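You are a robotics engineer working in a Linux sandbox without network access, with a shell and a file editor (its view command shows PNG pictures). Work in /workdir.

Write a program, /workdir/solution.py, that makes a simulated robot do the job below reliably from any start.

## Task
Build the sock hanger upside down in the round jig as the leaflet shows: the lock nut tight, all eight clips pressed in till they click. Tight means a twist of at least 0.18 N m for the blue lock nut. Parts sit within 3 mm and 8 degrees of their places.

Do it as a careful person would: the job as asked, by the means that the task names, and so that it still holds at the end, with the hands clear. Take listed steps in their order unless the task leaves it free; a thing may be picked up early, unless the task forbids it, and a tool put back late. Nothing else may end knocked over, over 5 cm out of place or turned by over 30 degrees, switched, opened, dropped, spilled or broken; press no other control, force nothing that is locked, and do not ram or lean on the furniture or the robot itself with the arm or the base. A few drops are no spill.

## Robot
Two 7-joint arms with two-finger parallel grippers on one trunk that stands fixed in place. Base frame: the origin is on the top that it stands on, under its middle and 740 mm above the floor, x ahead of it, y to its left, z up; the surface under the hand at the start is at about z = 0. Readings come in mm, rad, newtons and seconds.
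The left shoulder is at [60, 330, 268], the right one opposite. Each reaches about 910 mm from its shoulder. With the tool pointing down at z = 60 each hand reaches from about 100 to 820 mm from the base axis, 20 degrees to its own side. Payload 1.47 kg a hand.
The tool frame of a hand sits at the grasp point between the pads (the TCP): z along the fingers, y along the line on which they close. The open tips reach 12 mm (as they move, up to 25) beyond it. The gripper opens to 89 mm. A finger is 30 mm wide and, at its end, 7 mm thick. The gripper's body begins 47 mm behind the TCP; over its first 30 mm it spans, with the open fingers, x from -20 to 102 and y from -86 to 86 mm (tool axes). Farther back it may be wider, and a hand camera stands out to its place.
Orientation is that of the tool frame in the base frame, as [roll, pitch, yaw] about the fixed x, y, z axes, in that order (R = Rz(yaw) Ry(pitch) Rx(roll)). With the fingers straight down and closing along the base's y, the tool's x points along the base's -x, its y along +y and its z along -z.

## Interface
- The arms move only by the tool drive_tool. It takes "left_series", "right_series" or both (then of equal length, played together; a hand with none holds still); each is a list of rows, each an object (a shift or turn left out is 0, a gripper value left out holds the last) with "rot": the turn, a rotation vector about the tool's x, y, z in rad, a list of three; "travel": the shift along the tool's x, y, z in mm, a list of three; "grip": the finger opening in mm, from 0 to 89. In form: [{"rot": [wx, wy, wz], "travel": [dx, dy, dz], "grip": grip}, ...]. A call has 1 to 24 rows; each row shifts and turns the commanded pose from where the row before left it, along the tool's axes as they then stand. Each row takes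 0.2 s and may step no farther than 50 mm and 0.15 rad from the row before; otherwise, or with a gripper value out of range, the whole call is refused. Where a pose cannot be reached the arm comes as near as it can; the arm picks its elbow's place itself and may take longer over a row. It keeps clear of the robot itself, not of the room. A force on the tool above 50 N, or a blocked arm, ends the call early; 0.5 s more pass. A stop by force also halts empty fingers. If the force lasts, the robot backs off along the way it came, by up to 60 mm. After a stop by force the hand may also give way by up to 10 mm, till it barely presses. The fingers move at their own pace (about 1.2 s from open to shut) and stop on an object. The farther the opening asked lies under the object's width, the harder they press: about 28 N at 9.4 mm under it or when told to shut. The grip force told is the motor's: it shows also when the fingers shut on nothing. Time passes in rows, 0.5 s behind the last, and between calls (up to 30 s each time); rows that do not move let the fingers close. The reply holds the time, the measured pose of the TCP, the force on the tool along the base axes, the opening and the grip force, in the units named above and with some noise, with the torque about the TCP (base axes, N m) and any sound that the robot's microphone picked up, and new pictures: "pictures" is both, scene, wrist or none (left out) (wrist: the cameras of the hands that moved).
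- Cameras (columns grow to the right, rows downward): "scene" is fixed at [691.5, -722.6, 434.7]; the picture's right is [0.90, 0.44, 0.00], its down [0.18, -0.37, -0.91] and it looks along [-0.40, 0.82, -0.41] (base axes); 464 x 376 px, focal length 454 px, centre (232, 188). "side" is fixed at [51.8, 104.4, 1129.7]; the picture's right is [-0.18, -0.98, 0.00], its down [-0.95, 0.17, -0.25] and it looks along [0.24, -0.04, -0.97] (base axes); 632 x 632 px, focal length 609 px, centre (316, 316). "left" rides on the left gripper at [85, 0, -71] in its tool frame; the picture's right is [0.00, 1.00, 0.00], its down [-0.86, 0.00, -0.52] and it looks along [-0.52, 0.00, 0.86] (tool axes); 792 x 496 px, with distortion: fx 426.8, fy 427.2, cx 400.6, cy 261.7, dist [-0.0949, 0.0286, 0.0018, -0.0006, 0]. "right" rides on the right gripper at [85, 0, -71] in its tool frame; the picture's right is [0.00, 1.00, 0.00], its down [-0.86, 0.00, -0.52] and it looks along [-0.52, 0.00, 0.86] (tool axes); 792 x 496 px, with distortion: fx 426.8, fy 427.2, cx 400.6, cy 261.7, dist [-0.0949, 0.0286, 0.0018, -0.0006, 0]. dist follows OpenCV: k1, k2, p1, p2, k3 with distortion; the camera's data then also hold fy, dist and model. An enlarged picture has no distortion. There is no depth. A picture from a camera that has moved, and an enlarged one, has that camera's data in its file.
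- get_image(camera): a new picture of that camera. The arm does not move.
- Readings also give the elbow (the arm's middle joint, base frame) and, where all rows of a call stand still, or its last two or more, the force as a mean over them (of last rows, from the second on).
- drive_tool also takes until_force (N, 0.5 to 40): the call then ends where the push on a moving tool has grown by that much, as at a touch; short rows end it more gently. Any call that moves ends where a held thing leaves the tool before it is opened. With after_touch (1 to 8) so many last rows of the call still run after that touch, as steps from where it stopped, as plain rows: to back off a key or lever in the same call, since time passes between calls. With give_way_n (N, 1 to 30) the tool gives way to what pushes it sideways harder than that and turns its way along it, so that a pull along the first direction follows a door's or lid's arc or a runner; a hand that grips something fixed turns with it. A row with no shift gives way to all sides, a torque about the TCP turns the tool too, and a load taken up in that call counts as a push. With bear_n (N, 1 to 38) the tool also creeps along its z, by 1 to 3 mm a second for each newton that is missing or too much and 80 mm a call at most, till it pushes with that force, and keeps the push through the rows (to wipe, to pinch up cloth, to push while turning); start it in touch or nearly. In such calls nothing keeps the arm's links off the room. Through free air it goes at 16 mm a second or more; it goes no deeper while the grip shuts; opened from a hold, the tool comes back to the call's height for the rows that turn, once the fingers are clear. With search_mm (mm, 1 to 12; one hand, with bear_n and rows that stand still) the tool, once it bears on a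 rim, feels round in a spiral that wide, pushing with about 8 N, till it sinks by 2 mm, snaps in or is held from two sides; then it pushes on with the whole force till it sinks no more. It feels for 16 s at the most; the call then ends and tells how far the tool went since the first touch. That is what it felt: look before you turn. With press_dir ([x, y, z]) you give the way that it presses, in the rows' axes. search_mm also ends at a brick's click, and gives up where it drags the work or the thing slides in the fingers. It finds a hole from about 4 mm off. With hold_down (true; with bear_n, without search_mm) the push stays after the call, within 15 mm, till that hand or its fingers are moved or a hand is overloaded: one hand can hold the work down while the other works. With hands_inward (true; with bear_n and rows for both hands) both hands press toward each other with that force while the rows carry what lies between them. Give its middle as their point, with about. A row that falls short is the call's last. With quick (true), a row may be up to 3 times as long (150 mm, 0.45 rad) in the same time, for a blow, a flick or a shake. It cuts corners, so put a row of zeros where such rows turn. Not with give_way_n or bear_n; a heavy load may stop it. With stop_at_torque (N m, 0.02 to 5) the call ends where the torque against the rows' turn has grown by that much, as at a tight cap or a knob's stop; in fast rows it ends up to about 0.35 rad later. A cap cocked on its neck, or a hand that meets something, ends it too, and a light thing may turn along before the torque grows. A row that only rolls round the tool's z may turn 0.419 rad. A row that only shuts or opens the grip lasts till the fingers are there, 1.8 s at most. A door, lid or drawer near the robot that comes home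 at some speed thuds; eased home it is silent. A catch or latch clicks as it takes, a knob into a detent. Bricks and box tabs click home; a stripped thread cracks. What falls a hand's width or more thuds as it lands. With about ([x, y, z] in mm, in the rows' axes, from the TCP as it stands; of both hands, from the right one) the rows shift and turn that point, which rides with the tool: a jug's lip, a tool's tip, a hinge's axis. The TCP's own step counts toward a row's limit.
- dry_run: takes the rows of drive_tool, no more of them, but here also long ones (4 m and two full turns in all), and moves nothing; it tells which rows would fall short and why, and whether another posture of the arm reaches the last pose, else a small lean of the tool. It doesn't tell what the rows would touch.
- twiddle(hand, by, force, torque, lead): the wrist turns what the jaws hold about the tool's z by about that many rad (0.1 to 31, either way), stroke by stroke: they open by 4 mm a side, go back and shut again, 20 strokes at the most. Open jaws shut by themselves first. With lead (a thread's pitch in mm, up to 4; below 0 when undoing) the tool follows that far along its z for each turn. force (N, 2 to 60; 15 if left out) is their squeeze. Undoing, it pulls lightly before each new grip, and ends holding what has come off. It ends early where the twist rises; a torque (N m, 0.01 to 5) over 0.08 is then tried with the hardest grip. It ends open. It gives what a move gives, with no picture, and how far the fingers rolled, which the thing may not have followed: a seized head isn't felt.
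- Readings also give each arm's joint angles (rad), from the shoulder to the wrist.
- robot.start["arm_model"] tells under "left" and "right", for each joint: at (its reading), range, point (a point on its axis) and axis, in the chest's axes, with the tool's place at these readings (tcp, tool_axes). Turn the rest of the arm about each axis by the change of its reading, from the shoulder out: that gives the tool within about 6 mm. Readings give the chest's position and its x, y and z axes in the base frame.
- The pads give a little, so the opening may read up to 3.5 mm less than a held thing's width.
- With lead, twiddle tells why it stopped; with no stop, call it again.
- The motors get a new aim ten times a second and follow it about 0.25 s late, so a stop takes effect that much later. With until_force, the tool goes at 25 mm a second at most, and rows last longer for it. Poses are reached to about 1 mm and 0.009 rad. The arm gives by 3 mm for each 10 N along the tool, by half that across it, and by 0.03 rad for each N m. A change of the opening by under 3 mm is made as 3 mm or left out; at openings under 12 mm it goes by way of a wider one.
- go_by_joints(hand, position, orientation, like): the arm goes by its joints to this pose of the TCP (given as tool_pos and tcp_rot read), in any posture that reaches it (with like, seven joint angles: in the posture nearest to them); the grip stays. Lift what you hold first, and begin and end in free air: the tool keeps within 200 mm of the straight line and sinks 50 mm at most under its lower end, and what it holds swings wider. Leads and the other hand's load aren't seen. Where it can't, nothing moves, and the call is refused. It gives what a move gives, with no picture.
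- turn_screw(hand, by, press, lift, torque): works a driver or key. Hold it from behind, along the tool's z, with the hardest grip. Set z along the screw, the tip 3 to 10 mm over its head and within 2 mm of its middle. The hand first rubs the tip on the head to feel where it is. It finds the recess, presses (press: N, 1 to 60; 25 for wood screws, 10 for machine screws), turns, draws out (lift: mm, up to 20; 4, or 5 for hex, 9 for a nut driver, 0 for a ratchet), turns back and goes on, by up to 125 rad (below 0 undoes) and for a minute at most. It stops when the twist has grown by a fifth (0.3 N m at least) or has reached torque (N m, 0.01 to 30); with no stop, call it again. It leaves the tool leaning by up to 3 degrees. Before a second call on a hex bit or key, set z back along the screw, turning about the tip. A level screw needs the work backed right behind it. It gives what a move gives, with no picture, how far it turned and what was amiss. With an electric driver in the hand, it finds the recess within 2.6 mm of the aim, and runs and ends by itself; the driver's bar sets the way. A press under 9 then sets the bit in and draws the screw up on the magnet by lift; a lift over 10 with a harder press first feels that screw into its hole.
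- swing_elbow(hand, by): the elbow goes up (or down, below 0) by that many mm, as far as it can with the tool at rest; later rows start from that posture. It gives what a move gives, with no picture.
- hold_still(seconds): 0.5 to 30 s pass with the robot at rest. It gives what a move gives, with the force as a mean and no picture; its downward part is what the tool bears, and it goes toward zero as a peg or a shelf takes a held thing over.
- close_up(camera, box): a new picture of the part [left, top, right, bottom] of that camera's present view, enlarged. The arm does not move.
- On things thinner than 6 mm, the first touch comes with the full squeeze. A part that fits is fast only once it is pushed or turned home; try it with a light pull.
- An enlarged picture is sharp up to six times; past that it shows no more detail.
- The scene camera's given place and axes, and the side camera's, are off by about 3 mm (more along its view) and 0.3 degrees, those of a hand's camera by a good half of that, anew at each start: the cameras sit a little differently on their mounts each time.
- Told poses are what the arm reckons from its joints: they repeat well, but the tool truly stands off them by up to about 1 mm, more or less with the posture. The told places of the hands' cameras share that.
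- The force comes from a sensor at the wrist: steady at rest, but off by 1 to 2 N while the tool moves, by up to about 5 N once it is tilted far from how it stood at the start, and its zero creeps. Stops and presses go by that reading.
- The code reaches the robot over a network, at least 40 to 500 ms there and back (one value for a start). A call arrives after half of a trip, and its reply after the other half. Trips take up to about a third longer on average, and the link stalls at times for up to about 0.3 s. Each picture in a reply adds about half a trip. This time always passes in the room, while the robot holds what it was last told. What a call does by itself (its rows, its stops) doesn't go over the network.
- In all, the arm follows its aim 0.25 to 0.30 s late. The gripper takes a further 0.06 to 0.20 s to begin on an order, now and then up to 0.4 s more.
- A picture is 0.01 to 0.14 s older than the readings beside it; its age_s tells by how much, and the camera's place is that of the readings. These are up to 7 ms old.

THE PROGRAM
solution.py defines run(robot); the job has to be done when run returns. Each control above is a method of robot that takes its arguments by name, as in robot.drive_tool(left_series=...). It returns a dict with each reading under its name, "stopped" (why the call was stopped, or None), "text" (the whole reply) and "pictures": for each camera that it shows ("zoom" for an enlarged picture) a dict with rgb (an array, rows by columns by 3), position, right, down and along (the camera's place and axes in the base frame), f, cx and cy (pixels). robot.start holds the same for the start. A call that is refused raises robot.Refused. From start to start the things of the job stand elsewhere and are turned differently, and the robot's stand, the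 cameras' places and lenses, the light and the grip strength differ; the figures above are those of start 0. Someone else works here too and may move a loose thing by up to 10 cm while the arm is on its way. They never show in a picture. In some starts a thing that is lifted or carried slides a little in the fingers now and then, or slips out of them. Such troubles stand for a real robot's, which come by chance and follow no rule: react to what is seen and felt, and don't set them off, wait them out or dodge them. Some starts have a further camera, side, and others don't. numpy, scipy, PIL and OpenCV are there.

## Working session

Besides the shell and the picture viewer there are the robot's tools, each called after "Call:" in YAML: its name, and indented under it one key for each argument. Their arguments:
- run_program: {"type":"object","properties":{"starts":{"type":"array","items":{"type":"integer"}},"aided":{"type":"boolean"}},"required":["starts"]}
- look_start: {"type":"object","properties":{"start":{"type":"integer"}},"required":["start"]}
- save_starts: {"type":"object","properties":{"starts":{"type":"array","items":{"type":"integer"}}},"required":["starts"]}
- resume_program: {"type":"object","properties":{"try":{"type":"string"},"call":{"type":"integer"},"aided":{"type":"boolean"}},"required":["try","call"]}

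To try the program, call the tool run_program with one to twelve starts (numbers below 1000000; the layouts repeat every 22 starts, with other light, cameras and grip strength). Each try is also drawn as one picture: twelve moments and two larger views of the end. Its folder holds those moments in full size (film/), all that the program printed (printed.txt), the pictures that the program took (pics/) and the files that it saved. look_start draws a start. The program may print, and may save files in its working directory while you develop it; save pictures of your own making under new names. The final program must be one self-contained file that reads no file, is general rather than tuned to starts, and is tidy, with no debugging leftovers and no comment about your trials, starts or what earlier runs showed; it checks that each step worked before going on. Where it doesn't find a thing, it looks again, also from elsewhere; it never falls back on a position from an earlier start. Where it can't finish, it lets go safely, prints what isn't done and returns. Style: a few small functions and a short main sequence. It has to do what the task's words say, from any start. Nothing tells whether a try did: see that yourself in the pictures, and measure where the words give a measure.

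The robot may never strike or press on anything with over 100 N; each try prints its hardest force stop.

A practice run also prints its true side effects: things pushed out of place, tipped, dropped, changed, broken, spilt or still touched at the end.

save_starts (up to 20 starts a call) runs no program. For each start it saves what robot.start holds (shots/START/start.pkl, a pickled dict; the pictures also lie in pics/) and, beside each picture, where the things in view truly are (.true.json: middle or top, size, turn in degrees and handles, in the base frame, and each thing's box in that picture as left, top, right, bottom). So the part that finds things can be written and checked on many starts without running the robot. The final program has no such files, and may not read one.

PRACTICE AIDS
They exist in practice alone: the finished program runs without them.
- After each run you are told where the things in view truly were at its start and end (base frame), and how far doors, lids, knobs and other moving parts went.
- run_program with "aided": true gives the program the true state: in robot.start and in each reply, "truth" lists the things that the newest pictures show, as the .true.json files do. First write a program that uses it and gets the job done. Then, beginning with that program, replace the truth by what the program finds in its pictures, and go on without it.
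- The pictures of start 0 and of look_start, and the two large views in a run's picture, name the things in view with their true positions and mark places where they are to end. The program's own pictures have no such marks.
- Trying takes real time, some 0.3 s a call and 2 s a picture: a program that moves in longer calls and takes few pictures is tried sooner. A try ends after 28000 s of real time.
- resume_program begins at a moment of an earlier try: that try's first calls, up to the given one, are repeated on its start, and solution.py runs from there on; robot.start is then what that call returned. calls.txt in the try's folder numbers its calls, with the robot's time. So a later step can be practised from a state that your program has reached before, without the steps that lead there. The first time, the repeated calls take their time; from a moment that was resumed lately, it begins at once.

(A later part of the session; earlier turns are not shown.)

```bash
cd /workdir; grep -v "fit measure JIG\|^look" runs/045_start4/log.txt | awk '/^plan orange arm \[411/,/^LAID/' | cut -c1-190; echo; grep -v "fit measure JIG\|^look" runs/045_start4/log.txt | awk '/^plan orange arm \[48/,/DROP call/' | cut -c1-190 | head; echo;  grep -v "fit measure JIG" runs/045_start4/log.txt | grep -B16 -A16 "search_mm" | cut -c1-190
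```

```text
plan orange arm [411. -14.  82.] 0 lean 0 -> table cpu 8.64
  . l 809.8 drive 8 {'until_force': 4} [428.8  -5.5  94.4] F [ 0.   0.4 -0.1] T [-0.05  0.01  0.  ] w 66.4 J3 0.2 
  . l 812.4 drive 1 {} [435.2  -2.   97.5] F [8.1 4.5 1.5] T [ 0.02 -0.08  0.35] w 28.9 J3 0.2 
  . l 822.3 drive 7 {'until_force': 3} [479.2 333.5  60.3] F [ 0.   0.6 -0.5] T [-0.03 -0.07 -0.08] w 21.3 J3 0.6 stopped in row 3 (left hand): TOUCH
LAID [480. 320.   0.] lean 56

plan orange arm [482. 285.   9.] 0 lean 44 -> table cpu 7.83
  . l 968.9 drive 7 {'until_force': 4} [503.6 296.1  29.1] F [ 0.3  0.3 -0.1] T [-0.02  0.04 -0.01] w 63.2 J3 -0.6 
  . l 970.6 drive 1 {} [503.5 296.1  29.5] F [0.5 0.3 0.4] T [-0.06  0.1  -0.06] w 21.9 J3 -0.6 
TROUBLE the orange arm slipped out of the fingers
  DROP call 567 973.2 [503.8 296.3  55.2] ] stopped in row 1 (left hand): the held thing left the tool; the commanded pose is now the measured one

look v020 left 1059.3 [331.5 -84.9 117.7] hd -135 J [ 1.5  0.3 -0.5  2.1  0.2  0.8 -1.5]
   fit measure_load orange 0.78 n143 d [0.80 0.05 -0.00 | -0.00 0.00 0.26]
   fit measure_load orange 0.86 n141 d [0.31 0.29 -1.42 | -0.08 -0.20 0.04]
   fit measure HUB 0.00 n0 d [0.00 0.00 -0.00 | 0.00 0.00 -0.00]
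   over [-0.63  0.07  8.94] [-0.32 -0.17 -0.35]
  . l 1064.7 drive 6 {'until_force': 4} [332.  -84.6 101.1] F [-0.2  0.6  0. ] T [-0.07  0.03  0.  ] w 8.1 J3 -0.5 stopped in row 5 (left hand): TOUCH
height 2.68
look v021 left 1067.9 [331.8 -83.7 117.3] hd -136 J [ 1.5  0.3 -0.5  2.1  0.2  0.8 -1.5]
   fit measure_load orange 0.64 n144 d [1.78 0.14 -0.01 | -0.00 -0.00 -0.20]
   fit measure_load orange 0.82 n141 d [0.18 0.26 -1.46 | -0.01 1.19 -0.33]
   fit measure_load orange 0.82 n141 d [0.05 0.26 4.37 | -0.01 1.29 -0.34]
   fit measure_load orange 0.82 n141 d [-0.70 0.26 5.05 | -0.02 10.87 -0.33]
   fit measure_load orange 0.82 n141 d [1.75 0.26 -3.87 | -0.00 -8.42 -0.33]
   fit measure HUB 0.00 n0 d [0.00 0.00 -0.00 | 0.00 0.00 -0.00]
   over [0.26 0.41 9.24] [0.2  0.17 0.02]
  . l 1073.2 drive 6 {'until_force': 4} [332.6 -83.6 100.9] F [-0.2  0.2  0.6] T [-0.05  0.07  0.  ] w 8.1 J3 -0.5 stopped in row 5 (left hand): TOUCH
  . l 1090.6 drive 6 {'bear_n': 8, 'search_mm': 5} [328.4 -84.8 100.1] F [ 0.9 -2.6  5.1] T [-0.1  -0.04  0.08] w 8.1 J3 -0.4 the left tool went since the first touch: [-4.8, -1.3, -0.5]
  . l 1092.6 drive 6 {'bear_n': 1, 'give_way_n': 1} [328.4 -85.  100.1] F [2.4 0.1 2.1] T [-0.06 -0.01  0.03] w 8.1 J3 -0.4 
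  . l 1094.6 drive 6 {'bear_n': 1, 'give_way_n': 1} [328.4 -85.2 100.1] F [0.2 0.7 2.2] T [-0.01  0.    0.01] w 8.1 J3 -0.4 
height 1.63
look v022 left 1100.1 [328.4 -84.1 144. ] hd -135 J [ 1.4  0.2 -0.4  2.1  0.1  0.9 -1.4]
   fit measure orange 0.85 n200 d [2.94 -1.05 0.01 | 0.00 0.01 0.56]
BUILT orange arm [-17.19 17.72 72.01 | -0.01 0.01 134.75]
ADVANCE 637 9
plan teal arm [361. 399.   8.] 1 lean 0 -> 0 cpu 0.49
  . l 1115.4 drive 8 {'until_force': 4} [361.9 398.9  26.3] F [ 0.3  0.5 -0.5] T [-0.06  0.03  0.01] w 17.6 J3 -1.0 
  . l 1116.8 drive 1 {} [361.8 398.8  26.3] F [ 0.   0.5 -0.5] T [-0.06 -0.02  0.01] w 8.1 J3 -1.0 
look v023 left 1127.4 [439.1 -49.  117.2] hd 179 J [ 1.3  0.4 -0.6  1.9  0.3  0.9 -2.6]
   fit measure_load teal 0.86 n124 d [-0.93 -0.68 -0.02 | 0.00 -0.02 0.02]
   fit measure HUB 0.75 n36 d [-1.98 0.63 -0.00 | 0.00 -0.00 -3.67]
   over [-0.21 -0.32  8.93] [ 0.09 -0.02  0.05]
  . l 1132.8 drive 6 {'until_force': 4} [439.7 -50.8  98.2] F [-0.1  0.7  0.5] T [-0.07  0.1   0.03] w 8.1 J3 -0.5 stopped in row 6 (left hand): TOUCH
height -0.21
```

```bash
cd /workdir; wc -l dev/p*.py; cat dev/p1_base.py dev/p2_shapes.py
```

```text
   97 dev/p1_base.py
  159 dev/p2_shapes.py
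  332 dev/p3_vision.py
  158 dev/p4_hand.py
  130 dev/p5_kinds.py
  440 dev/p6_bench.py
  261 dev/p7_job.py
    5 dev/pre_lock.py
   18 dev/pre_pop.py
 1600 total
"""Builds the sock hanger in its jig: hook, hub, eight arms, lock nut, eight clips.

Lengths are in mm and poses are 4 x 4 matrices in the base frame. A hand's "heading" is the
compass direction of its tool x, the side that carries the camera.
"""
from dataclasses import dataclass
from functools import cached_property
from itertools import product

import cv2
import numpy as np
from scipy import ndimage
from scipy.optimize import least_squares
from scipy.spatial import ConvexHull, KDTree
from scipy.spatial.transform import Rotation


class Trouble(Exception):
    """A step did not work."""


# ---------------------------------------------------------------- poses

def pose_of(position=(0, 0, 0), turn=(0, 0, 0)):
    pose = np.eye(4)
    pose[:3, :3] = cv2.Rodrigues(np.array(turn, float))[0]
    pose[:3, 3] = position
    return pose


def level(position, yaw=0.0):
    return pose_of(position, (0, 0, yaw))


def tool_down(position, heading, lean=0.0):
    return level(position, heading) @ pose_of(turn=(np.pi, 0, 0)) @ pose_of(turn=(0, lean, 0))


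def shifted(pose, shift):
    return pose_of(shift) @ pose


def raised(pose, height):
    return shifted(pose, (0, 0, height))


def apply(pose, points):
    return np.asarray(points, float) @ pose[:3, :3].T + pose[:3, 3]


def turn_of(pose):
    return Rotation.from_matrix(pose[:3, :3]).as_rotvec()


def yaw_of(pose):
    return np.arctan2(pose[1, 0] - pose[0, 1], pose[0, 0] + pose[1, 1])


def heading_of(pose):
    return np.arctan2(pose[0, 1], -pose[1, 1])


def tilt_of(pose):
    return np.arccos(np.clip(pose[2, 2], -1, 1))


def lean_of(tool):
    return np.pi - tilt_of(tool)


def backed(tool, distance):
    return tool @ pose_of((0, 0, -distance))


def alike(pose, other):
    change = inv(pose) @ other
    return norm(change[:3, 3]) < 5 and norm(turn_of(change)) < 0.15


def wrap(angle, period=2 * np.pi):
    return (angle + period / 2) % period - period / 2


def unit(angle):
    return np.array([np.cos(angle), np.sin(angle), 0.0])


def bearing(vector):
    return np.arctan2(vector[1], vector[0])


def lattice(*axes):
    return np.stack(np.meshgrid(*axes, indexing="ij"), -1).astype(float)


inv, norm = np.linalg.inv, np.linalg.norm
QUARTERS, TWELFTHS, BOTH_WAYS = np.arange(4) * np.pi / 2, np.arange(12) * np.pi / 6, (0, np.pi)


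# ---------------------------------------------------------------- shapes of the things

JIG_TOP, JIG_RADIUS, REST_TOP, PIN_CIRCLE, TRAY_TOP = 58.0, 144.0, 72.0, 21.5, 16.0
WRIST_LENGTH = 247.0


class Solid:
    """A convex piece. Its colour names the contrast that its outline is found by."""

    def __init__(self, vertices, colour=None):
        self.vertices, self.colour = np.asarray(vertices, float), colour
        self.faces = np.unique(ConvexHull(self.vertices).equations.round(4), axis=0)

    def hides(self, eye, points, grow, reach=1.0):
        """Which sight lines pass through it, grown by grow, up to reach times the way to their point."""
        outside = self.faces[:, :3] @ eye + self.faces[:, 3] - grow
        rate = (points - eye) @ self.faces[:, :3].T + 1e-9
        crossing = -outside / rate
        return np.where(rate < 0, crossing, 0).max(1) < np.where(rate > 0, crossing, 99).min(1).clip(max=reach)

    def shell(self, pitch=4.0):
        """Points on and just under its surface."""
        low, high = self.vertices.min(0), self.vertices.max(0)
        grid = lattice(*[np.linspace(a, b, int((b - a) / pitch) + 2) for a, b in zip(low, high)]).reshape(-1, 3)
        depth = -(grid @ self.faces[:, :3].T + self.faces[:, 3]).max(1)
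        return np.vstack([self.vertices, grid[(depth > -0.01) & (depth < 0.8 * pitch)]])


class Shape:
    """Solids, and rims on upper faces: (anticlockwise corners, contrast of the inside)."""

    def __init__(self, solids, rims=(), folds=1):
        self.solids, self.rims, self.folds = solids, rims, folds
        self.vertices = np.vstack([s.vertices for s in solids])
        self.middle = (self.vertices.min(0) + self.vertices.max(0)) / 2
        self.radius = norm(self.vertices - self.middle, axis=1).max()
        self.centres = np.array([s.vertices.mean(0) for s in solids])
        self.radii = np.array([norm(s.vertices - c, axis=1).max() for s, c in zip(solids, self.centres)])

    def in_line(self, eye, points):
        """The numbers of the solids that may stand in line with the eye and one of the points."""
        rays, toward = points - eye, self.centres - eye
        along = toward @ (rays / norm(rays, axis=1, keepdims=True)).T
        return np.flatnonzero(((toward ** 2).sum(1)[:, None] - along.clip(0) ** 2 < (self.radii[:, None] + 1) ** 2).any(1))

    @cached_property
    def cloud(self):
        return np.vstack([s.shell() for s in self.solids])


def circle(radius, z, centre=(0, 0, 0), count=32):
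    return np.array([radius * unit(a) for a in np.linspace(0, 2 * np.pi, count + 1)]) + (*centre[:2], z)


def oblong(x0, x1, half, z, y=0.0):
    return np.array([(x0, y + half, z), (x0, y - half, z), (x1, y - half, z), (x1, y + half, z), (x0, y + half, z)])


def turned(profile, colour, centre=(0, 0, 0), count=32):
    return Solid(np.vstack([circle(r, z, centre, count)[1:] for r, z in profile]), colour)


def block(x0, x1, half, z0, z1, colour=None, y=0.0, yaw=0.0):
    corners = np.vstack([oblong(x0, x1, half, z, y)[1:] for z in (z0, z1)])
    return Solid(apply(level((0, 0, 0), yaw), corners), colour)


def spoke_colour(spoke):
    return "orange" if spoke % 2 else "teal"


def arm_length(colour):
    return 106.0 if colour == "teal" else 70.0


def make_jig():
    solids = [turned([(JIG_RADIUS, 44), (JIG_RADIUS, JIG_TOP)], None, count=48), block(-50, 50, 35, 0, 44)]
    rims = [(oblong(-24.3, 24.3, 4.6, JIG_TOP), "dark")]
    for spoke in range(8):
        colour, yaw = spoke_colour(spoke), spoke * np.pi / 4
        end = PIN_CIRCLE + arm_length(colour)
        solids.append(block(end - 25, end + 8, 9, JIG_TOP, REST_TOP, yaw=yaw))
        solids += [block(end - 25, end - 13, 2.3, REST_TOP, REST_TOP + 5.5, y=y, yaw=yaw) for y in (-6.9, 6.9)]
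        stripe = np.roll(oblong(35, end - 27, 3, JIG_TOP)[:4], 1, axis=0)
        rims.append((apply(level((0, 0, 0), yaw), stripe), colour))
    return Shape(solids, rims, folds=2)


def make_hook():
    """The whole hook, and the head that shows while it hangs in a slot."""
    post = [block(-5.9, 5.9, 5.9, 3.8, 13, "pale"), turned([(5.1, 13), (5.1, 36), (4.2, 38)], "pale", count=16)]
    bend = [(17 * np.cos(a), 0, 17 * np.sin(a) - 31.5) for a in np.radians(np.linspace(141, 365, 9))]
    spine = np.array([(0, 0, 0), (0, 0, -10.7), *bend])
    rings = [apply(pose_of(point, (0, np.arctan2(along[0], along[2]), 0)), circle(4, 0, count=12)[1:])
             for point, along in zip(spine, np.gradient(spine, axis=0))]
    loop, flange = [Solid(np.vstack(pair), "pale") for pair in zip(rings, rings[1:])], [(13, 0), (13, 3.8)]
    return (Shape([turned(flange, "pale")] + post + loop, [(circle(4.2, 38), "any")]),
            Shape([turned(flange, None)] + post, [(circle(13, 3.8), "pale")], folds=2))


def make_stand(head):
    rims = head.rims + [(oblong(-24.3, 24.3, 4.6, 0), "dark"), (oblong(-36, 36, 22, 0), "wood")]
    return Shape(head.solids + [block(-36, 36, 22, -JIG_TOP, 0)], rims, folds=2)


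def make_hub():
    pins = [turned([(2.75, 10), (2.75, 15.3), (1.75, 17)], spoke_colour(k), PIN_CIRCLE * unit(k * np.pi / 4), 12)
            for k in range(8)]
    return Shape([turned([(29.4, 0), (29.4, 10)], "any", count=48)] + pins, [(oblong(-6.35, 6.35, 6.35, 10), "any")], 4)


def make_arm(colour):
    end = (arm_length(colour), 0, 0)
    solids = [turned([(7.3, 0), (7.3, 8)], colour), turned([(8.8, 0), (8.8, 15)], colour, end),
              block(6, 17, 4, 0, 8, colour), block(15.5, end[0] - 7.5, 3.9, 0, 11.7, colour)]
    return Shape(solids, [(circle(3.25, 8), "dark"), (circle(5.35, 15, end), "dark"), (circle(8.8, 15, end), "light")])


def make_clip():
    def jaws(*profile):
        return Solid(np.vstack([oblong(-x, x, 5.9, z)[1:] for x, z in profile]), "yellow")
    return Shape([turned([(2.7, -10), (3.9, -8.2), (3.9, 0)], "yellow", count=16), turned([(7.3, 0), (7.3, 2.4)], "yellow"),
                  jaws((7.2, 2.4), (5.9, 17)), jaws((5.9, 17), (5.9, 31), (3.0, 40))], folds=2)


JIG, HUB, CLIP = make_jig(), make_hub(), make_clip()
HOOK, HOOK_HEAD = make_hook()
STAND = make_stand(HOOK_HEAD)
ARMS = {colour: make_arm(colour) for colour in ("teal", "orange")}
NUT = Shape([turned([(27.3, 0), (27.3, 4)], "blue", count=48), turned([(14.4, 4), (14.4, 21)], "blue")],
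            [(circle(14.1, 21), "light")], folds=36)
STAND_BLOCK, TRAY_CELL = Shape(STAND.solids[-1:]), Shape([turned([(34, -TRAY_TOP), (34, 0)], None, count=12)])
COLUMN = Shape([turned([(64, 0), (64, 12)], None), turned([(48, 12), (48, 330)], None)])
LEAFLET = Shape([Solid(np.vstack([oblong(-8, 190, 222, 0), oblong(182, 190, 222, 230)]))])


def tip_reach(opening):
    """How far the finger tips stand out beyond the TCP."""
    return np.interp(opening, (0, 15, 30, 45, 60, 75, 89), (24.8, 25.1, 24.8, 23.4, 21.0, 17.2, 12.0))


def gripper_boxes(opening):
    """Lower and upper corners, in the tool frame, of body, camera, cable box, wrist, fingers and knuckles."""
    tip, gap = tip_reach(opening), opening / 2
    boxes = [((-22, -58, -150), (22, 58, -47)), ((20, -22, -105), (102, 22, -47)), ((-75, -30, -170), (40, 30, -85)),
             ((-90, -90, -300), (90, 90, -190))]
    for x, out, back, front in ((15, 7, 50, 0), (9, 14, 50, 9), (19, 35, 75, 48)):
        boxes += [((-x, gap, tip - back), (x, gap + out, tip - front)), ((-x, -gap - out, tip - back), (x, -gap, tip - front))]
    return np.array(boxes, float)


def gripper_corners(opening):
    return np.array([corner for low, high in gripper_boxes(opening) for corner in product(*zip(low, high))])


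def finger_shape(opening):
    return Shape([block(a[0], b[0], (b[1] - a[1]) / 2, a[2], b[2], y=(a[1] + b[1]) / 2) for a, b in gripper_boxes(opening)[4:]])
```

```bash
cd /workdir; cat dev/p3_vision.py
```

```text
# ---------------------------------------------------------------- seeing

CONTRASTS = {"teal": (-1, 1, 0), "orange": (0.7, 0, -0.7), "blue": (-1, 0, 1), "yellow": (-0.3, 1, -1.1),
             "pale": (-0.3, 0, 1), "wood": (1, 0, -1), "light": (0.4, 0.4, 0.4), "dark": (-0.4, -0.4, -0.4)}
ORANGE_ON_WOOD = (1, -1.1, -0.2)
HUES = {"teal": (150, 200, 0.3), "orange": (8, 33, 0.58), "blue": (205, 245, 0.35), "yellow": (40, 66, 0.62),
        "wood": (24, 52, 0.27)}


class View:
    """A picture with its camera; covers are the (shape, pose) pairs that may hide what is sought."""

    def __init__(self, picture, error=np.zeros(6), gains=1.0, offset=(0, 0, 0)):
        self.lens, self.covers = picture, []
        self.rgb = (picture["rgb"] * gains).astype(np.float32)
        axes = Rotation.from_matrix(np.array([picture[k] for k in ("right", "down", "along")]).T)
        self.told = pose_of(picture["position"] + np.array(offset), axes.as_rotvec())
        self.pose = self.told @ pose_of(error[:3], error[3:])
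        self.size = np.array(self.rgb.shape[1::-1])
        self.focal = np.array([picture["f"], picture.get("fy", picture["f"])])
        self.centre = np.array([picture["cx"], picture["cy"]]) - 0.5
        self.dist = np.array(picture.get("dist", np.zeros(5)), float)

    def project(self, points, camera=None):
        x, y, z = apply(inv(self.pose if camera is None else camera), points).T
        x, y = (x / z.clip(1)).clip(-1.6, 1.6), (y / z.clip(1)).clip(-1.6, 1.6)
        k1, k2, p1, p2, k3 = self.dist
        r = x * x + y * y
        gain = 1 + r * (k1 + r * (k2 + r * k3))
        bent = (x * gain + 2 * p1 * x * y + p2 * (r + 2 * x * x), y * gain + p1 * (r + 2 * y * y) + 2 * p2 * x * y)
        return np.stack(bent, -1) * self.focal + self.centre

    def on_level(self, pixels, z):
        flat = (np.reshape(pixels, (-1, 1, 2)) - self.centre) / self.focal
        flat = cv2.undistortPoints(flat, np.eye(3), self.dist)[:, 0]
        rays = np.c_[flat, np.ones(len(flat))] @ self.pose[:3, :3].T
        return (self.pose[:3, 3] + rays * (z - self.pose[2, 3]) / rays[:, 2:].clip(max=-0.02)).squeeze()

    def scale(self, point):
        """Pixels per mm at a point."""
        return self.focal[0] / max(apply(inv(self.pose), point)[2], 1)

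    def shows(self, points, margin=4):
        pixels = self.project(points)
        return ((pixels > margin) & (pixels < self.size - margin)).all(-1)

    def uncovered(self, points, covers):
        free = self.shows(points)
        for shape, pose in covers:
            back = inv(pose)
            eye, local = apply(back, self.pose[:3, 3]), apply(back, points)
            for number in shape.in_line(eye, local):
                free &= ~shape.solids[number].hides(eye, local, grow=0.8, reach=0.985)
        return free

    @cached_property
    def hsv(self):
        return cv2.split(cv2.cvtColor(cv2.GaussianBlur(self.rgb, (0, 0), 0.8) / 255, cv2.COLOR_RGB2HSV))

    def mask(self, colour):
        hue, saturation, value = self.hsv
        if colour == "pale":
            return (saturation < 0.25) & (value > 1.45 * np.median(value[(saturation < 0.25) & (value > 0.14)].clip(max=0.45)))
        low, high, least = HUES[colour]
        return (hue > low) & (hue < high) & (saturation > least) & (value > 0.12)


def strung(corners, pixels, spacing):
    """Points and directions along a polyline, evenly spaced in the picture."""
    way = np.r_[0, np.cumsum(norm(np.diff(pixels, axis=0), axis=1))]
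    count = int(np.clip(way[-1] / spacing, 8, 90))
    at = (np.arange(count) + 0.5) / count * way[-1]
    leg = np.clip(np.searchsorted(way, at) - 1, 0, len(corners) - 2)
    along = corners[leg + 1] - corners[leg]
    share = (at - way[leg]) / np.maximum(way[leg + 1] - way[leg], 1e-9)
    return corners[leg] + along * share[:, None], along / norm(along, axis=1, keepdims=True)


def edges(view, shape, pose, covers):
    """The visible edge points of a shape: (points, directions, contrasts), in the shape's frame."""
    eye, spacing = apply(inv(pose), view.pose[:3, 3]), max(2.5, 1.6 * view.scale(apply(pose, shape.middle)))
    lines = [(corners, colour, -1) for corners, colour in shape.rims if corners[0, 2] < eye[2]]
    for number, solid in enumerate(shape.solids):
        if solid.colour:
            pixels = view.project(apply(pose, solid.vertices)).astype(np.float32)
            hull = cv2.convexHull(pixels, clockwise=True, returnPoints=False).ravel()
            lines.append((solid.vertices[np.r_[hull, hull[0]]], solid.colour, number))
    columns = []
    for corners, colour, owner in lines:
        points, along = strung(corners, view.project(apply(pose, corners)), spacing)
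        columns.append((points, along, [colour] * len(points), [owner] * len(points)))
    points, along, colours, owners = (np.concatenate(column) for column in zip(*columns))
    free = view.uncovered(apply(pose, points), view.covers + list(covers))
    outward = np.cross(points - eye, along)
    probes = points + 0.6 * (owners >= 0)[:, None] * outward / (norm(outward, axis=1, keepdims=True) + 1e-9)
    for number in shape.in_line(eye, points):
        solid = shape.solids[number]
        alike = (owners >= 0) & (colours == solid.colour)
        free &= (owners == number) | ~solid.hides(eye, probes, -0.25, np.where(alike, 9, 1))
    return points[free], along[free], colours[free]


def match(view, shape, pose, covers, reach):
    """Seeks each edge point across its edge, within reach mm: (points, pixels, normals, found)."""
    points, along, colours = edges(view, shape, pose, covers)
    if len(points) == 0:
        return points, points[:, :2], points[:, :2], np.zeros(0, bool)
    pixels = view.project(apply(pose, points))
    tangents = view.project(apply(pose, points + 0.1 * along)) - pixels
    tangents /= norm(tangents, axis=1, keepdims=True) + 1e-9
    normals = tangents[:, ::-1] * (-1, 1)
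    span = np.ceil(max(2.0, reach * view.scale(apply(pose, shape.middle))))
    steps = np.arange(-span - 3, span + 3.1, 0.5)
    grid = (pixels[:, None] + normals[:, None] * steps[:, None]).astype(np.float32)
    profile = sum(cv2.remap(view.rgb, grid + np.float32(k * tangents[:, None]), None, cv2.INTER_LINEAR,
                            borderMode=cv2.BORDER_REPLICATE) for k in (-1, 0, 1)) / 3
    slopes = ndimage.gaussian_filter1d(profile, 1.8, axis=1, order=1) * 2
    weights = np.array([CONTRASTS.get(colour, (0, 0, 0)) for colour in colours], float)
    weights[(colours == "orange") & (profile[:, -1, 2] < 0.75 * profile[:, -1, 0])] = ORANGE_ON_WOOD
    fall = np.where((colours == "any")[:, None], norm(slopes, axis=2) / 2, -np.einsum("nsc,nc->ns", slopes, weights))
    best = np.argmax((fall * np.exp(-0.7 * (steps / span) ** 2))[:, 6:-6], axis=1) + 6
    rows = np.arange(len(points))
    for _ in range(2):
        best += np.argmax([fall[rows, best + k] for k in (-1, 0, 1)], axis=0) - 1
    before, peak, after = (fall[rows, best + k] for k in (-1, 0, 1))
    found = (peak > 2.0) & (peak >= before) & (peak >= after)
    offsets = steps[best] + 0.25 * ((before - after) / np.minimum(before - 2 * peak + after, -1e-6)).clip(-2, 2)
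    return points, pixels + normals * offsets[:, None], normals, found


def misfit(view, pose, matched, camera=None):
    """Distances in mm between edge points and the edges found for them."""
    points, pixels, normals, found = matched
    world = apply(pose, points[found])
    gaps = ((view.project(world, camera) - pixels[found]) * normals[found]).sum(1)
    return gaps / view.scale(world.mean(0)) if found.any() else gaps


def softened(gaps, limit):
    return np.sign(gaps) * limit * np.sqrt(np.log1p((gaps / limit) ** 2))


FLAT = (20, 20, 0.3, 0.002, 0.002, 1.0)
SEATED = (3, 3, 0.02, 0.001, 0.001, 0.1)
FREE = (20, 20, 20, 1.0, 1.0, 1.0)


def fit(views, shape, guess, slack=FLAT, covers=(), reach=5.0, axes=np.eye(4)):
    """The pose near a guess that fits the pictures, and the share of its edges that is seen there.

    slack tells how far it may shift along and turn about the given axes, at the shape's middle.
    """
    pivot, slack = axes.copy(), np.array(slack)
    pivot[:3, 3] = apply(guess, shape.middle)
    held = inv(pivot) @ guess

    def pose_at(change):
        return pivot @ pose_of(change[:3] * slack[:3], change[3:] * slack[3:]) @ held

    def gaps_at(change):
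        return np.concatenate([misfit(view, pose_at(change), m) for view, m in zip(views, matches)])

    change = np.zeros(6)
    for span in np.r_[reach, np.geomspace(reach, 0.8, 4)]:
        matches = [match(view, shape, pose_at(change), covers, span) for view in views]
        gaps, step = gaps_at(change), np.zeros(6)
        if len(gaps) < 8:
            return guess, 0.0
        rates = np.array([gaps_at(change + nudge) - gaps for nudge in np.eye(6) * 1e-3]) * 1e3
        for _ in range(8):
            weighted = rates / (1 + ((gaps + step @ rates) * 3 / span) ** 2)
            step = -np.linalg.solve(weighted @ rates.T + np.eye(6) / 2, weighted @ gaps + change / 2)
        change = change + step
    good = abs(gaps_at(change)) < max(0.35, 0.7 / views[0].scale(pivot[:3, 3]))
    return pose_at(change), float(good.sum() / max(sum(len(m[0]) for m in matches), 20))


def silhouette(view, shape, pose, corner, size):
    canvas = np.zeros(size[::-1], np.uint8)
    for solid in shape.solids[:-1] if shape is STAND else shape.solids:
        pixels = (view.project(apply(pose, solid.vertices)) - corner) * 8
        cv2.fillConvexPoly(canvas, cv2.convexHull(pixels.astype(np.int32)), 1, shift=3)
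    return canvas.astype(np.float32)


def likeliest(view, shape, height, mask, pixel, wander):
    """The upright poses at a height, near a pixel, whose silhouettes are most like the mask."""
    middle, trials = shape.middle[2] + height, []
    centre, pixel = view.on_level(pixel, middle), np.round(pixel).astype(int)
    half = int(shape.radius * view.scale(centre) * 1.35) + 5
    patch = cv2.getRectSubPix(mask, (2 * (half + wander) + 1,) * 2, tuple(map(float, pixel)))
    border = np.ones((2 * int(1.5 * view.scale(centre)) + 3,) * 2)
    spacing = min(7 / norm((shape.vertices - shape.middle)[:, :2], axis=1).max(), 0.4)
    for yaw in np.arange(0, 2 * np.pi / shape.folds - 0.01, spacing):
        pose = level(centre, yaw) @ pose_of(-shape.middle)
        stencil = silhouette(view, shape, pose, pixel - half, (2 * half + 1,) * 2)
        overlap = cv2.matchTemplate(patch, 1.6 * stencil - 0.6 * cv2.dilate(stencil, border), cv2.TM_CCORR)
        _, most, _, at = cv2.minMaxLoc(overlap)
        trials.append((most / max(stencil.sum(), 1), shifted(pose, view.on_level(pixel + at - wander, middle) - centre)))
    least = max(0.3, 0.75 * max(share for share, _ in trials))
    return [pose for share, pose in trials if share > least]


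def spot(view, shape, colour, height, where):
    """All things of one shape that stand upright at a height, among the places that pass where: [(pose, score)]."""
    mask, things = view.mask(colour).astype(np.float32), []
    count, labels, stats, centres = cv2.connectedComponentsWithStats(mask.astype(np.uint8))
    for label in range(1, count):
        centre = view.on_level(centres[label], shape.middle[2] + height)
        if stats[label, 4] <= 40 or not where(centre):
            continue
        blob, area = labels == label, silhouette(view, shape, pose_of(centre - shape.middle), 0, tuple(view.size)).sum()
        while 0.35 * area < blob.sum() < 6 * area:
            pixels = np.argwhere(blob)[:, ::-1]
            wander = int(np.ptp(pixels, axis=0).max() * (0.5 if len(pixels) > 1.3 * area else 0.35)) + 2
            fits = [fit([view], shape, guess, reach=4) for guess in likeliest(view, shape, height, mask, pixels.mean(0), wander)]
            pose, score = max(fits, key=lambda f: f[1], default=(None, 0))
            if score < 0.55:
                break
            things.append((pose, score))
            taken = cv2.dilate(silhouette(view, shape, pose, 0, tuple(view.size)), np.ones((5, 5))) > 0
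            if not (blob & taken).any():
                break
            blob &= ~taken
    return things


def white_balance(picture):
    """Gains that make the grey of the table, the darker part of a picture, neutral."""
    rgb = cv2.blur(picture["rgb"].astype(np.float32), (5, 5)).reshape(-1, 3)
    darker = rgb[np.argsort(rgb.max(1))[len(rgb) // 8:len(rgb) * 4 // 9]]
    return np.median(darker[:, 1:2] / darker.clip(1), axis=0) * (1.04, 1, 0.96)


def sampled(view, layer, points):
    """A picture layer's values at points in the room; 0.5 where the picture doesn't show them."""
    flat = points.reshape(-1, 3)
    columns, rows = view.project(flat).round().astype(int).clip(0, view.size - 1).T
    return np.where(view.shows(flat, 0), layer[rows, columns], 0.5).reshape(points.shape[:-1]).astype(np.float32)


def spot_jig(view):
    """The jig's pose and its score, from its round wooden top, its stripes and its slot."""
    grid = lattice(range(0, 760, 4), range(-460, 540, 4), [JIG_TOP])[:, :, 0]
    radii = 4 * np.hypot(*np.mgrid[-42:43, -42:43])
    disc = np.select([radii < JIG_RADIUS, radii < JIG_RADIUS + 22], [1.0, -1.5])
    wood = cv2.filter2D(sampled(view, view.mask("wood"), grid) - 0.5, -1, disc, borderType=cv2.BORDER_CONSTANT)
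    centre = grid.reshape(-1, 3)[wood.argmax()] * (1, 1, 0)
    stripes = np.array([r * unit(k * np.pi / 2) + (0, 0, JIG_TOP) for k in range(4) for r in range(36, 100, 2)])
    guesses = [level(centre + (x, y, 0), yaw) for x in range(-12, 13, 3) for y in range(-12, 13, 3)
               for yaw in np.radians(np.arange(0, 90, 2))]
    teal = sampled(view, view.mask("teal"), np.array([apply(guess, stripes) for guess in guesses]))
    best = guesses[teal.sum(1).argmax()]
    fits = [fit([view], JIG, best @ level((0, 0, 0), yaw), reach=4) for yaw in (0, np.pi / 2)]
    return max(fits, key=lambda f: f[1])


def spot_leaflet(view, jig):
    """The pose of the bright card that leans behind the jig, or None."""
    value = view.hsv[2]
    bright = value > cv2.threshold((value * 255).clip(0, 255).astype(np.uint8), 0, 1, cv2.THRESH_OTSU)[0] / 255
    face = lattice((6, 14, 40, 90), range(-204, 205, 34), [0]).reshape(-1, 3) @ [[0.64, 0, 0.77], [0, 1, 0], [0, 0, 0]]
    beside = lattice((6, 14, 40, 90), (-232, -220, 220, 232), [0]).reshape(-1, 3) @ [[0.64, 0, 0.77], [0, 1, 0], [0, 0, 0]]
    table = np.vstack([beside, lattice((-16, -6), range(-204, 205, 34), [0]).reshape(-1, 3)])
    guesses = [level(jig[:3, 3] + (x, y, 0), yaw) for x in range(150, 400, 7) for y in range(-200, 201, 14)
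               for yaw in np.radians(range(-21, 22, 3))]
    inside, outside = (sampled(view, bright, np.array([apply(guess, points) for guess in guesses])).mean(1)
                       for points in (face, table))
    return guesses[np.argmax(inside - outside)] if max(inside - outside) > 0.45 else None


def colour_votes(view, colour, jig, points):
    """1 for the points that show a colour, -1 for those that don't, and 0 where glare may have changed it."""
    mask = cv2.morphologyEx(view.mask(colour).astype(np.uint8), cv2.MORPH_CLOSE, np.ones((9, 9)))
    plain = (view.hsv[1] < 0.18) | (silhouette(view, JIG, jig, 0, tuple(view.size)) > 0)
    return sampled(view, np.where(cv2.dilate(mask, np.ones((3, 3))), 1, -1.0 * plain), points)


def stray_colour(views, colour, grid, known, others):
    """Which points of a grid show a colour in the pictures that can see them, and belong to nothing known."""
    points = grid.reshape(-1, 3)
    votes = np.array([colour_votes(view, colour, known[0][1], points) for view in views])
    likely = np.flatnonzero((votes == 1).sum(0) >= 2)
    likely, stray = likely[others.query(points[likely], distance_upper_bound=5)[0] > 5], np.zeros(len(points), bool)
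    if len(likely):
        votes = votes[:, likely] * np.array([view.uncovered(points[likely], view.covers + known) for view in views])
        stray[likely] = ((votes == 1).sum(0) >= 2) & (votes >= 0).all(0)
    return stray.reshape(grid.shape[:-1])


def poses_in(points, shape, stances):
    """The poses, a few for each stance, in which a shape best fills a cluster of points."""
    tree, sample = KDTree(points), shape.cloud[np.linspace(0, len(shape.cloud) - 1, 120).astype(int)]
    centred, poses = pose_of(-shape.cloud.mean(0)), []

    def misfit_of(pose):
        return tree.query(apply(pose, sample))[0].clip(2).mean()
    for stance in stances:
        guesses = [level(points.mean(0) - (0, 0, 3), yaw) @ pose_of(turn=(0, pitch, 0)) @ pose_of(turn=turn_of(stance)) @ centred
                   for yaw in np.radians(range(0, 360, 8)) for pitch in np.radians((0, 14, -14, 32, -32))]
        guesses.sort(key=misfit_of)
        others = [guess for guess in guesses if norm(turn_of(inv(guesses[0]) @ guess)) > 1.2]
        for pose in guesses[:1] + others[:1]:
            for step in (6, 6, 3, 3):
                pose = min((shifted(pose, step * np.array(way)) for way in product((0, -1, 1), repeat=3)), key=misfit_of)
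            poses.append(pose)
    least = min(map(misfit_of, poses))
    return [pose for pose in poses if misfit_of(pose) < least + 2]


def spot_fallen(views, shape, colour, stances, centre, known):
    """The pose and score of a thing that lies in any way near a centre, from pictures taken round it."""
    grid = lattice(range(-150, 151, 4), range(-150, 151, 4), range(2, 140, 4)) + (*centre[:2], 0)
    others = KDTree(np.vstack([apply(pose, other.cloud) for other, pose in known]))
    labels, count = ndimage.label(stray_colour(views, colour, grid, known, others), np.ones((3, 3, 3)))
    sizes, fits = np.bincount(labels.ravel(), minlength=count + 1)[1:], [(None, 0.0)]

    def best_with(guesses):
        for guess in guesses:
            pose, _ = fit(views, shape, guess, FREE, known, reach=6)
            pose, score = fit(views, shape, pose, FREE, known, reach=3)
            points = apply(pose, shape.cloud)
            if points[:, 2].min() > -2 and np.mean(others.query(points)[0] < 2) < 0.5:
                fits.append((pose, score + 0.05 * (tilt_of(pose) < 0.1)))
        return max(fits, key=lambda f: f[1])
    for label in np.argsort(-sizes)[:5]:
        if sizes[label] > 20 and best_with([])[1] < 0.7:
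            best_with(poses_in(grid[labels == label + 1], shape, stances))
    pose, score = best_with([])
    return best_with([pose @ level((0, 0, 0), spin) for spin in TWELFTHS[1:12 // shape.folds]] if 0.2 < score < 0.7 else [])
```

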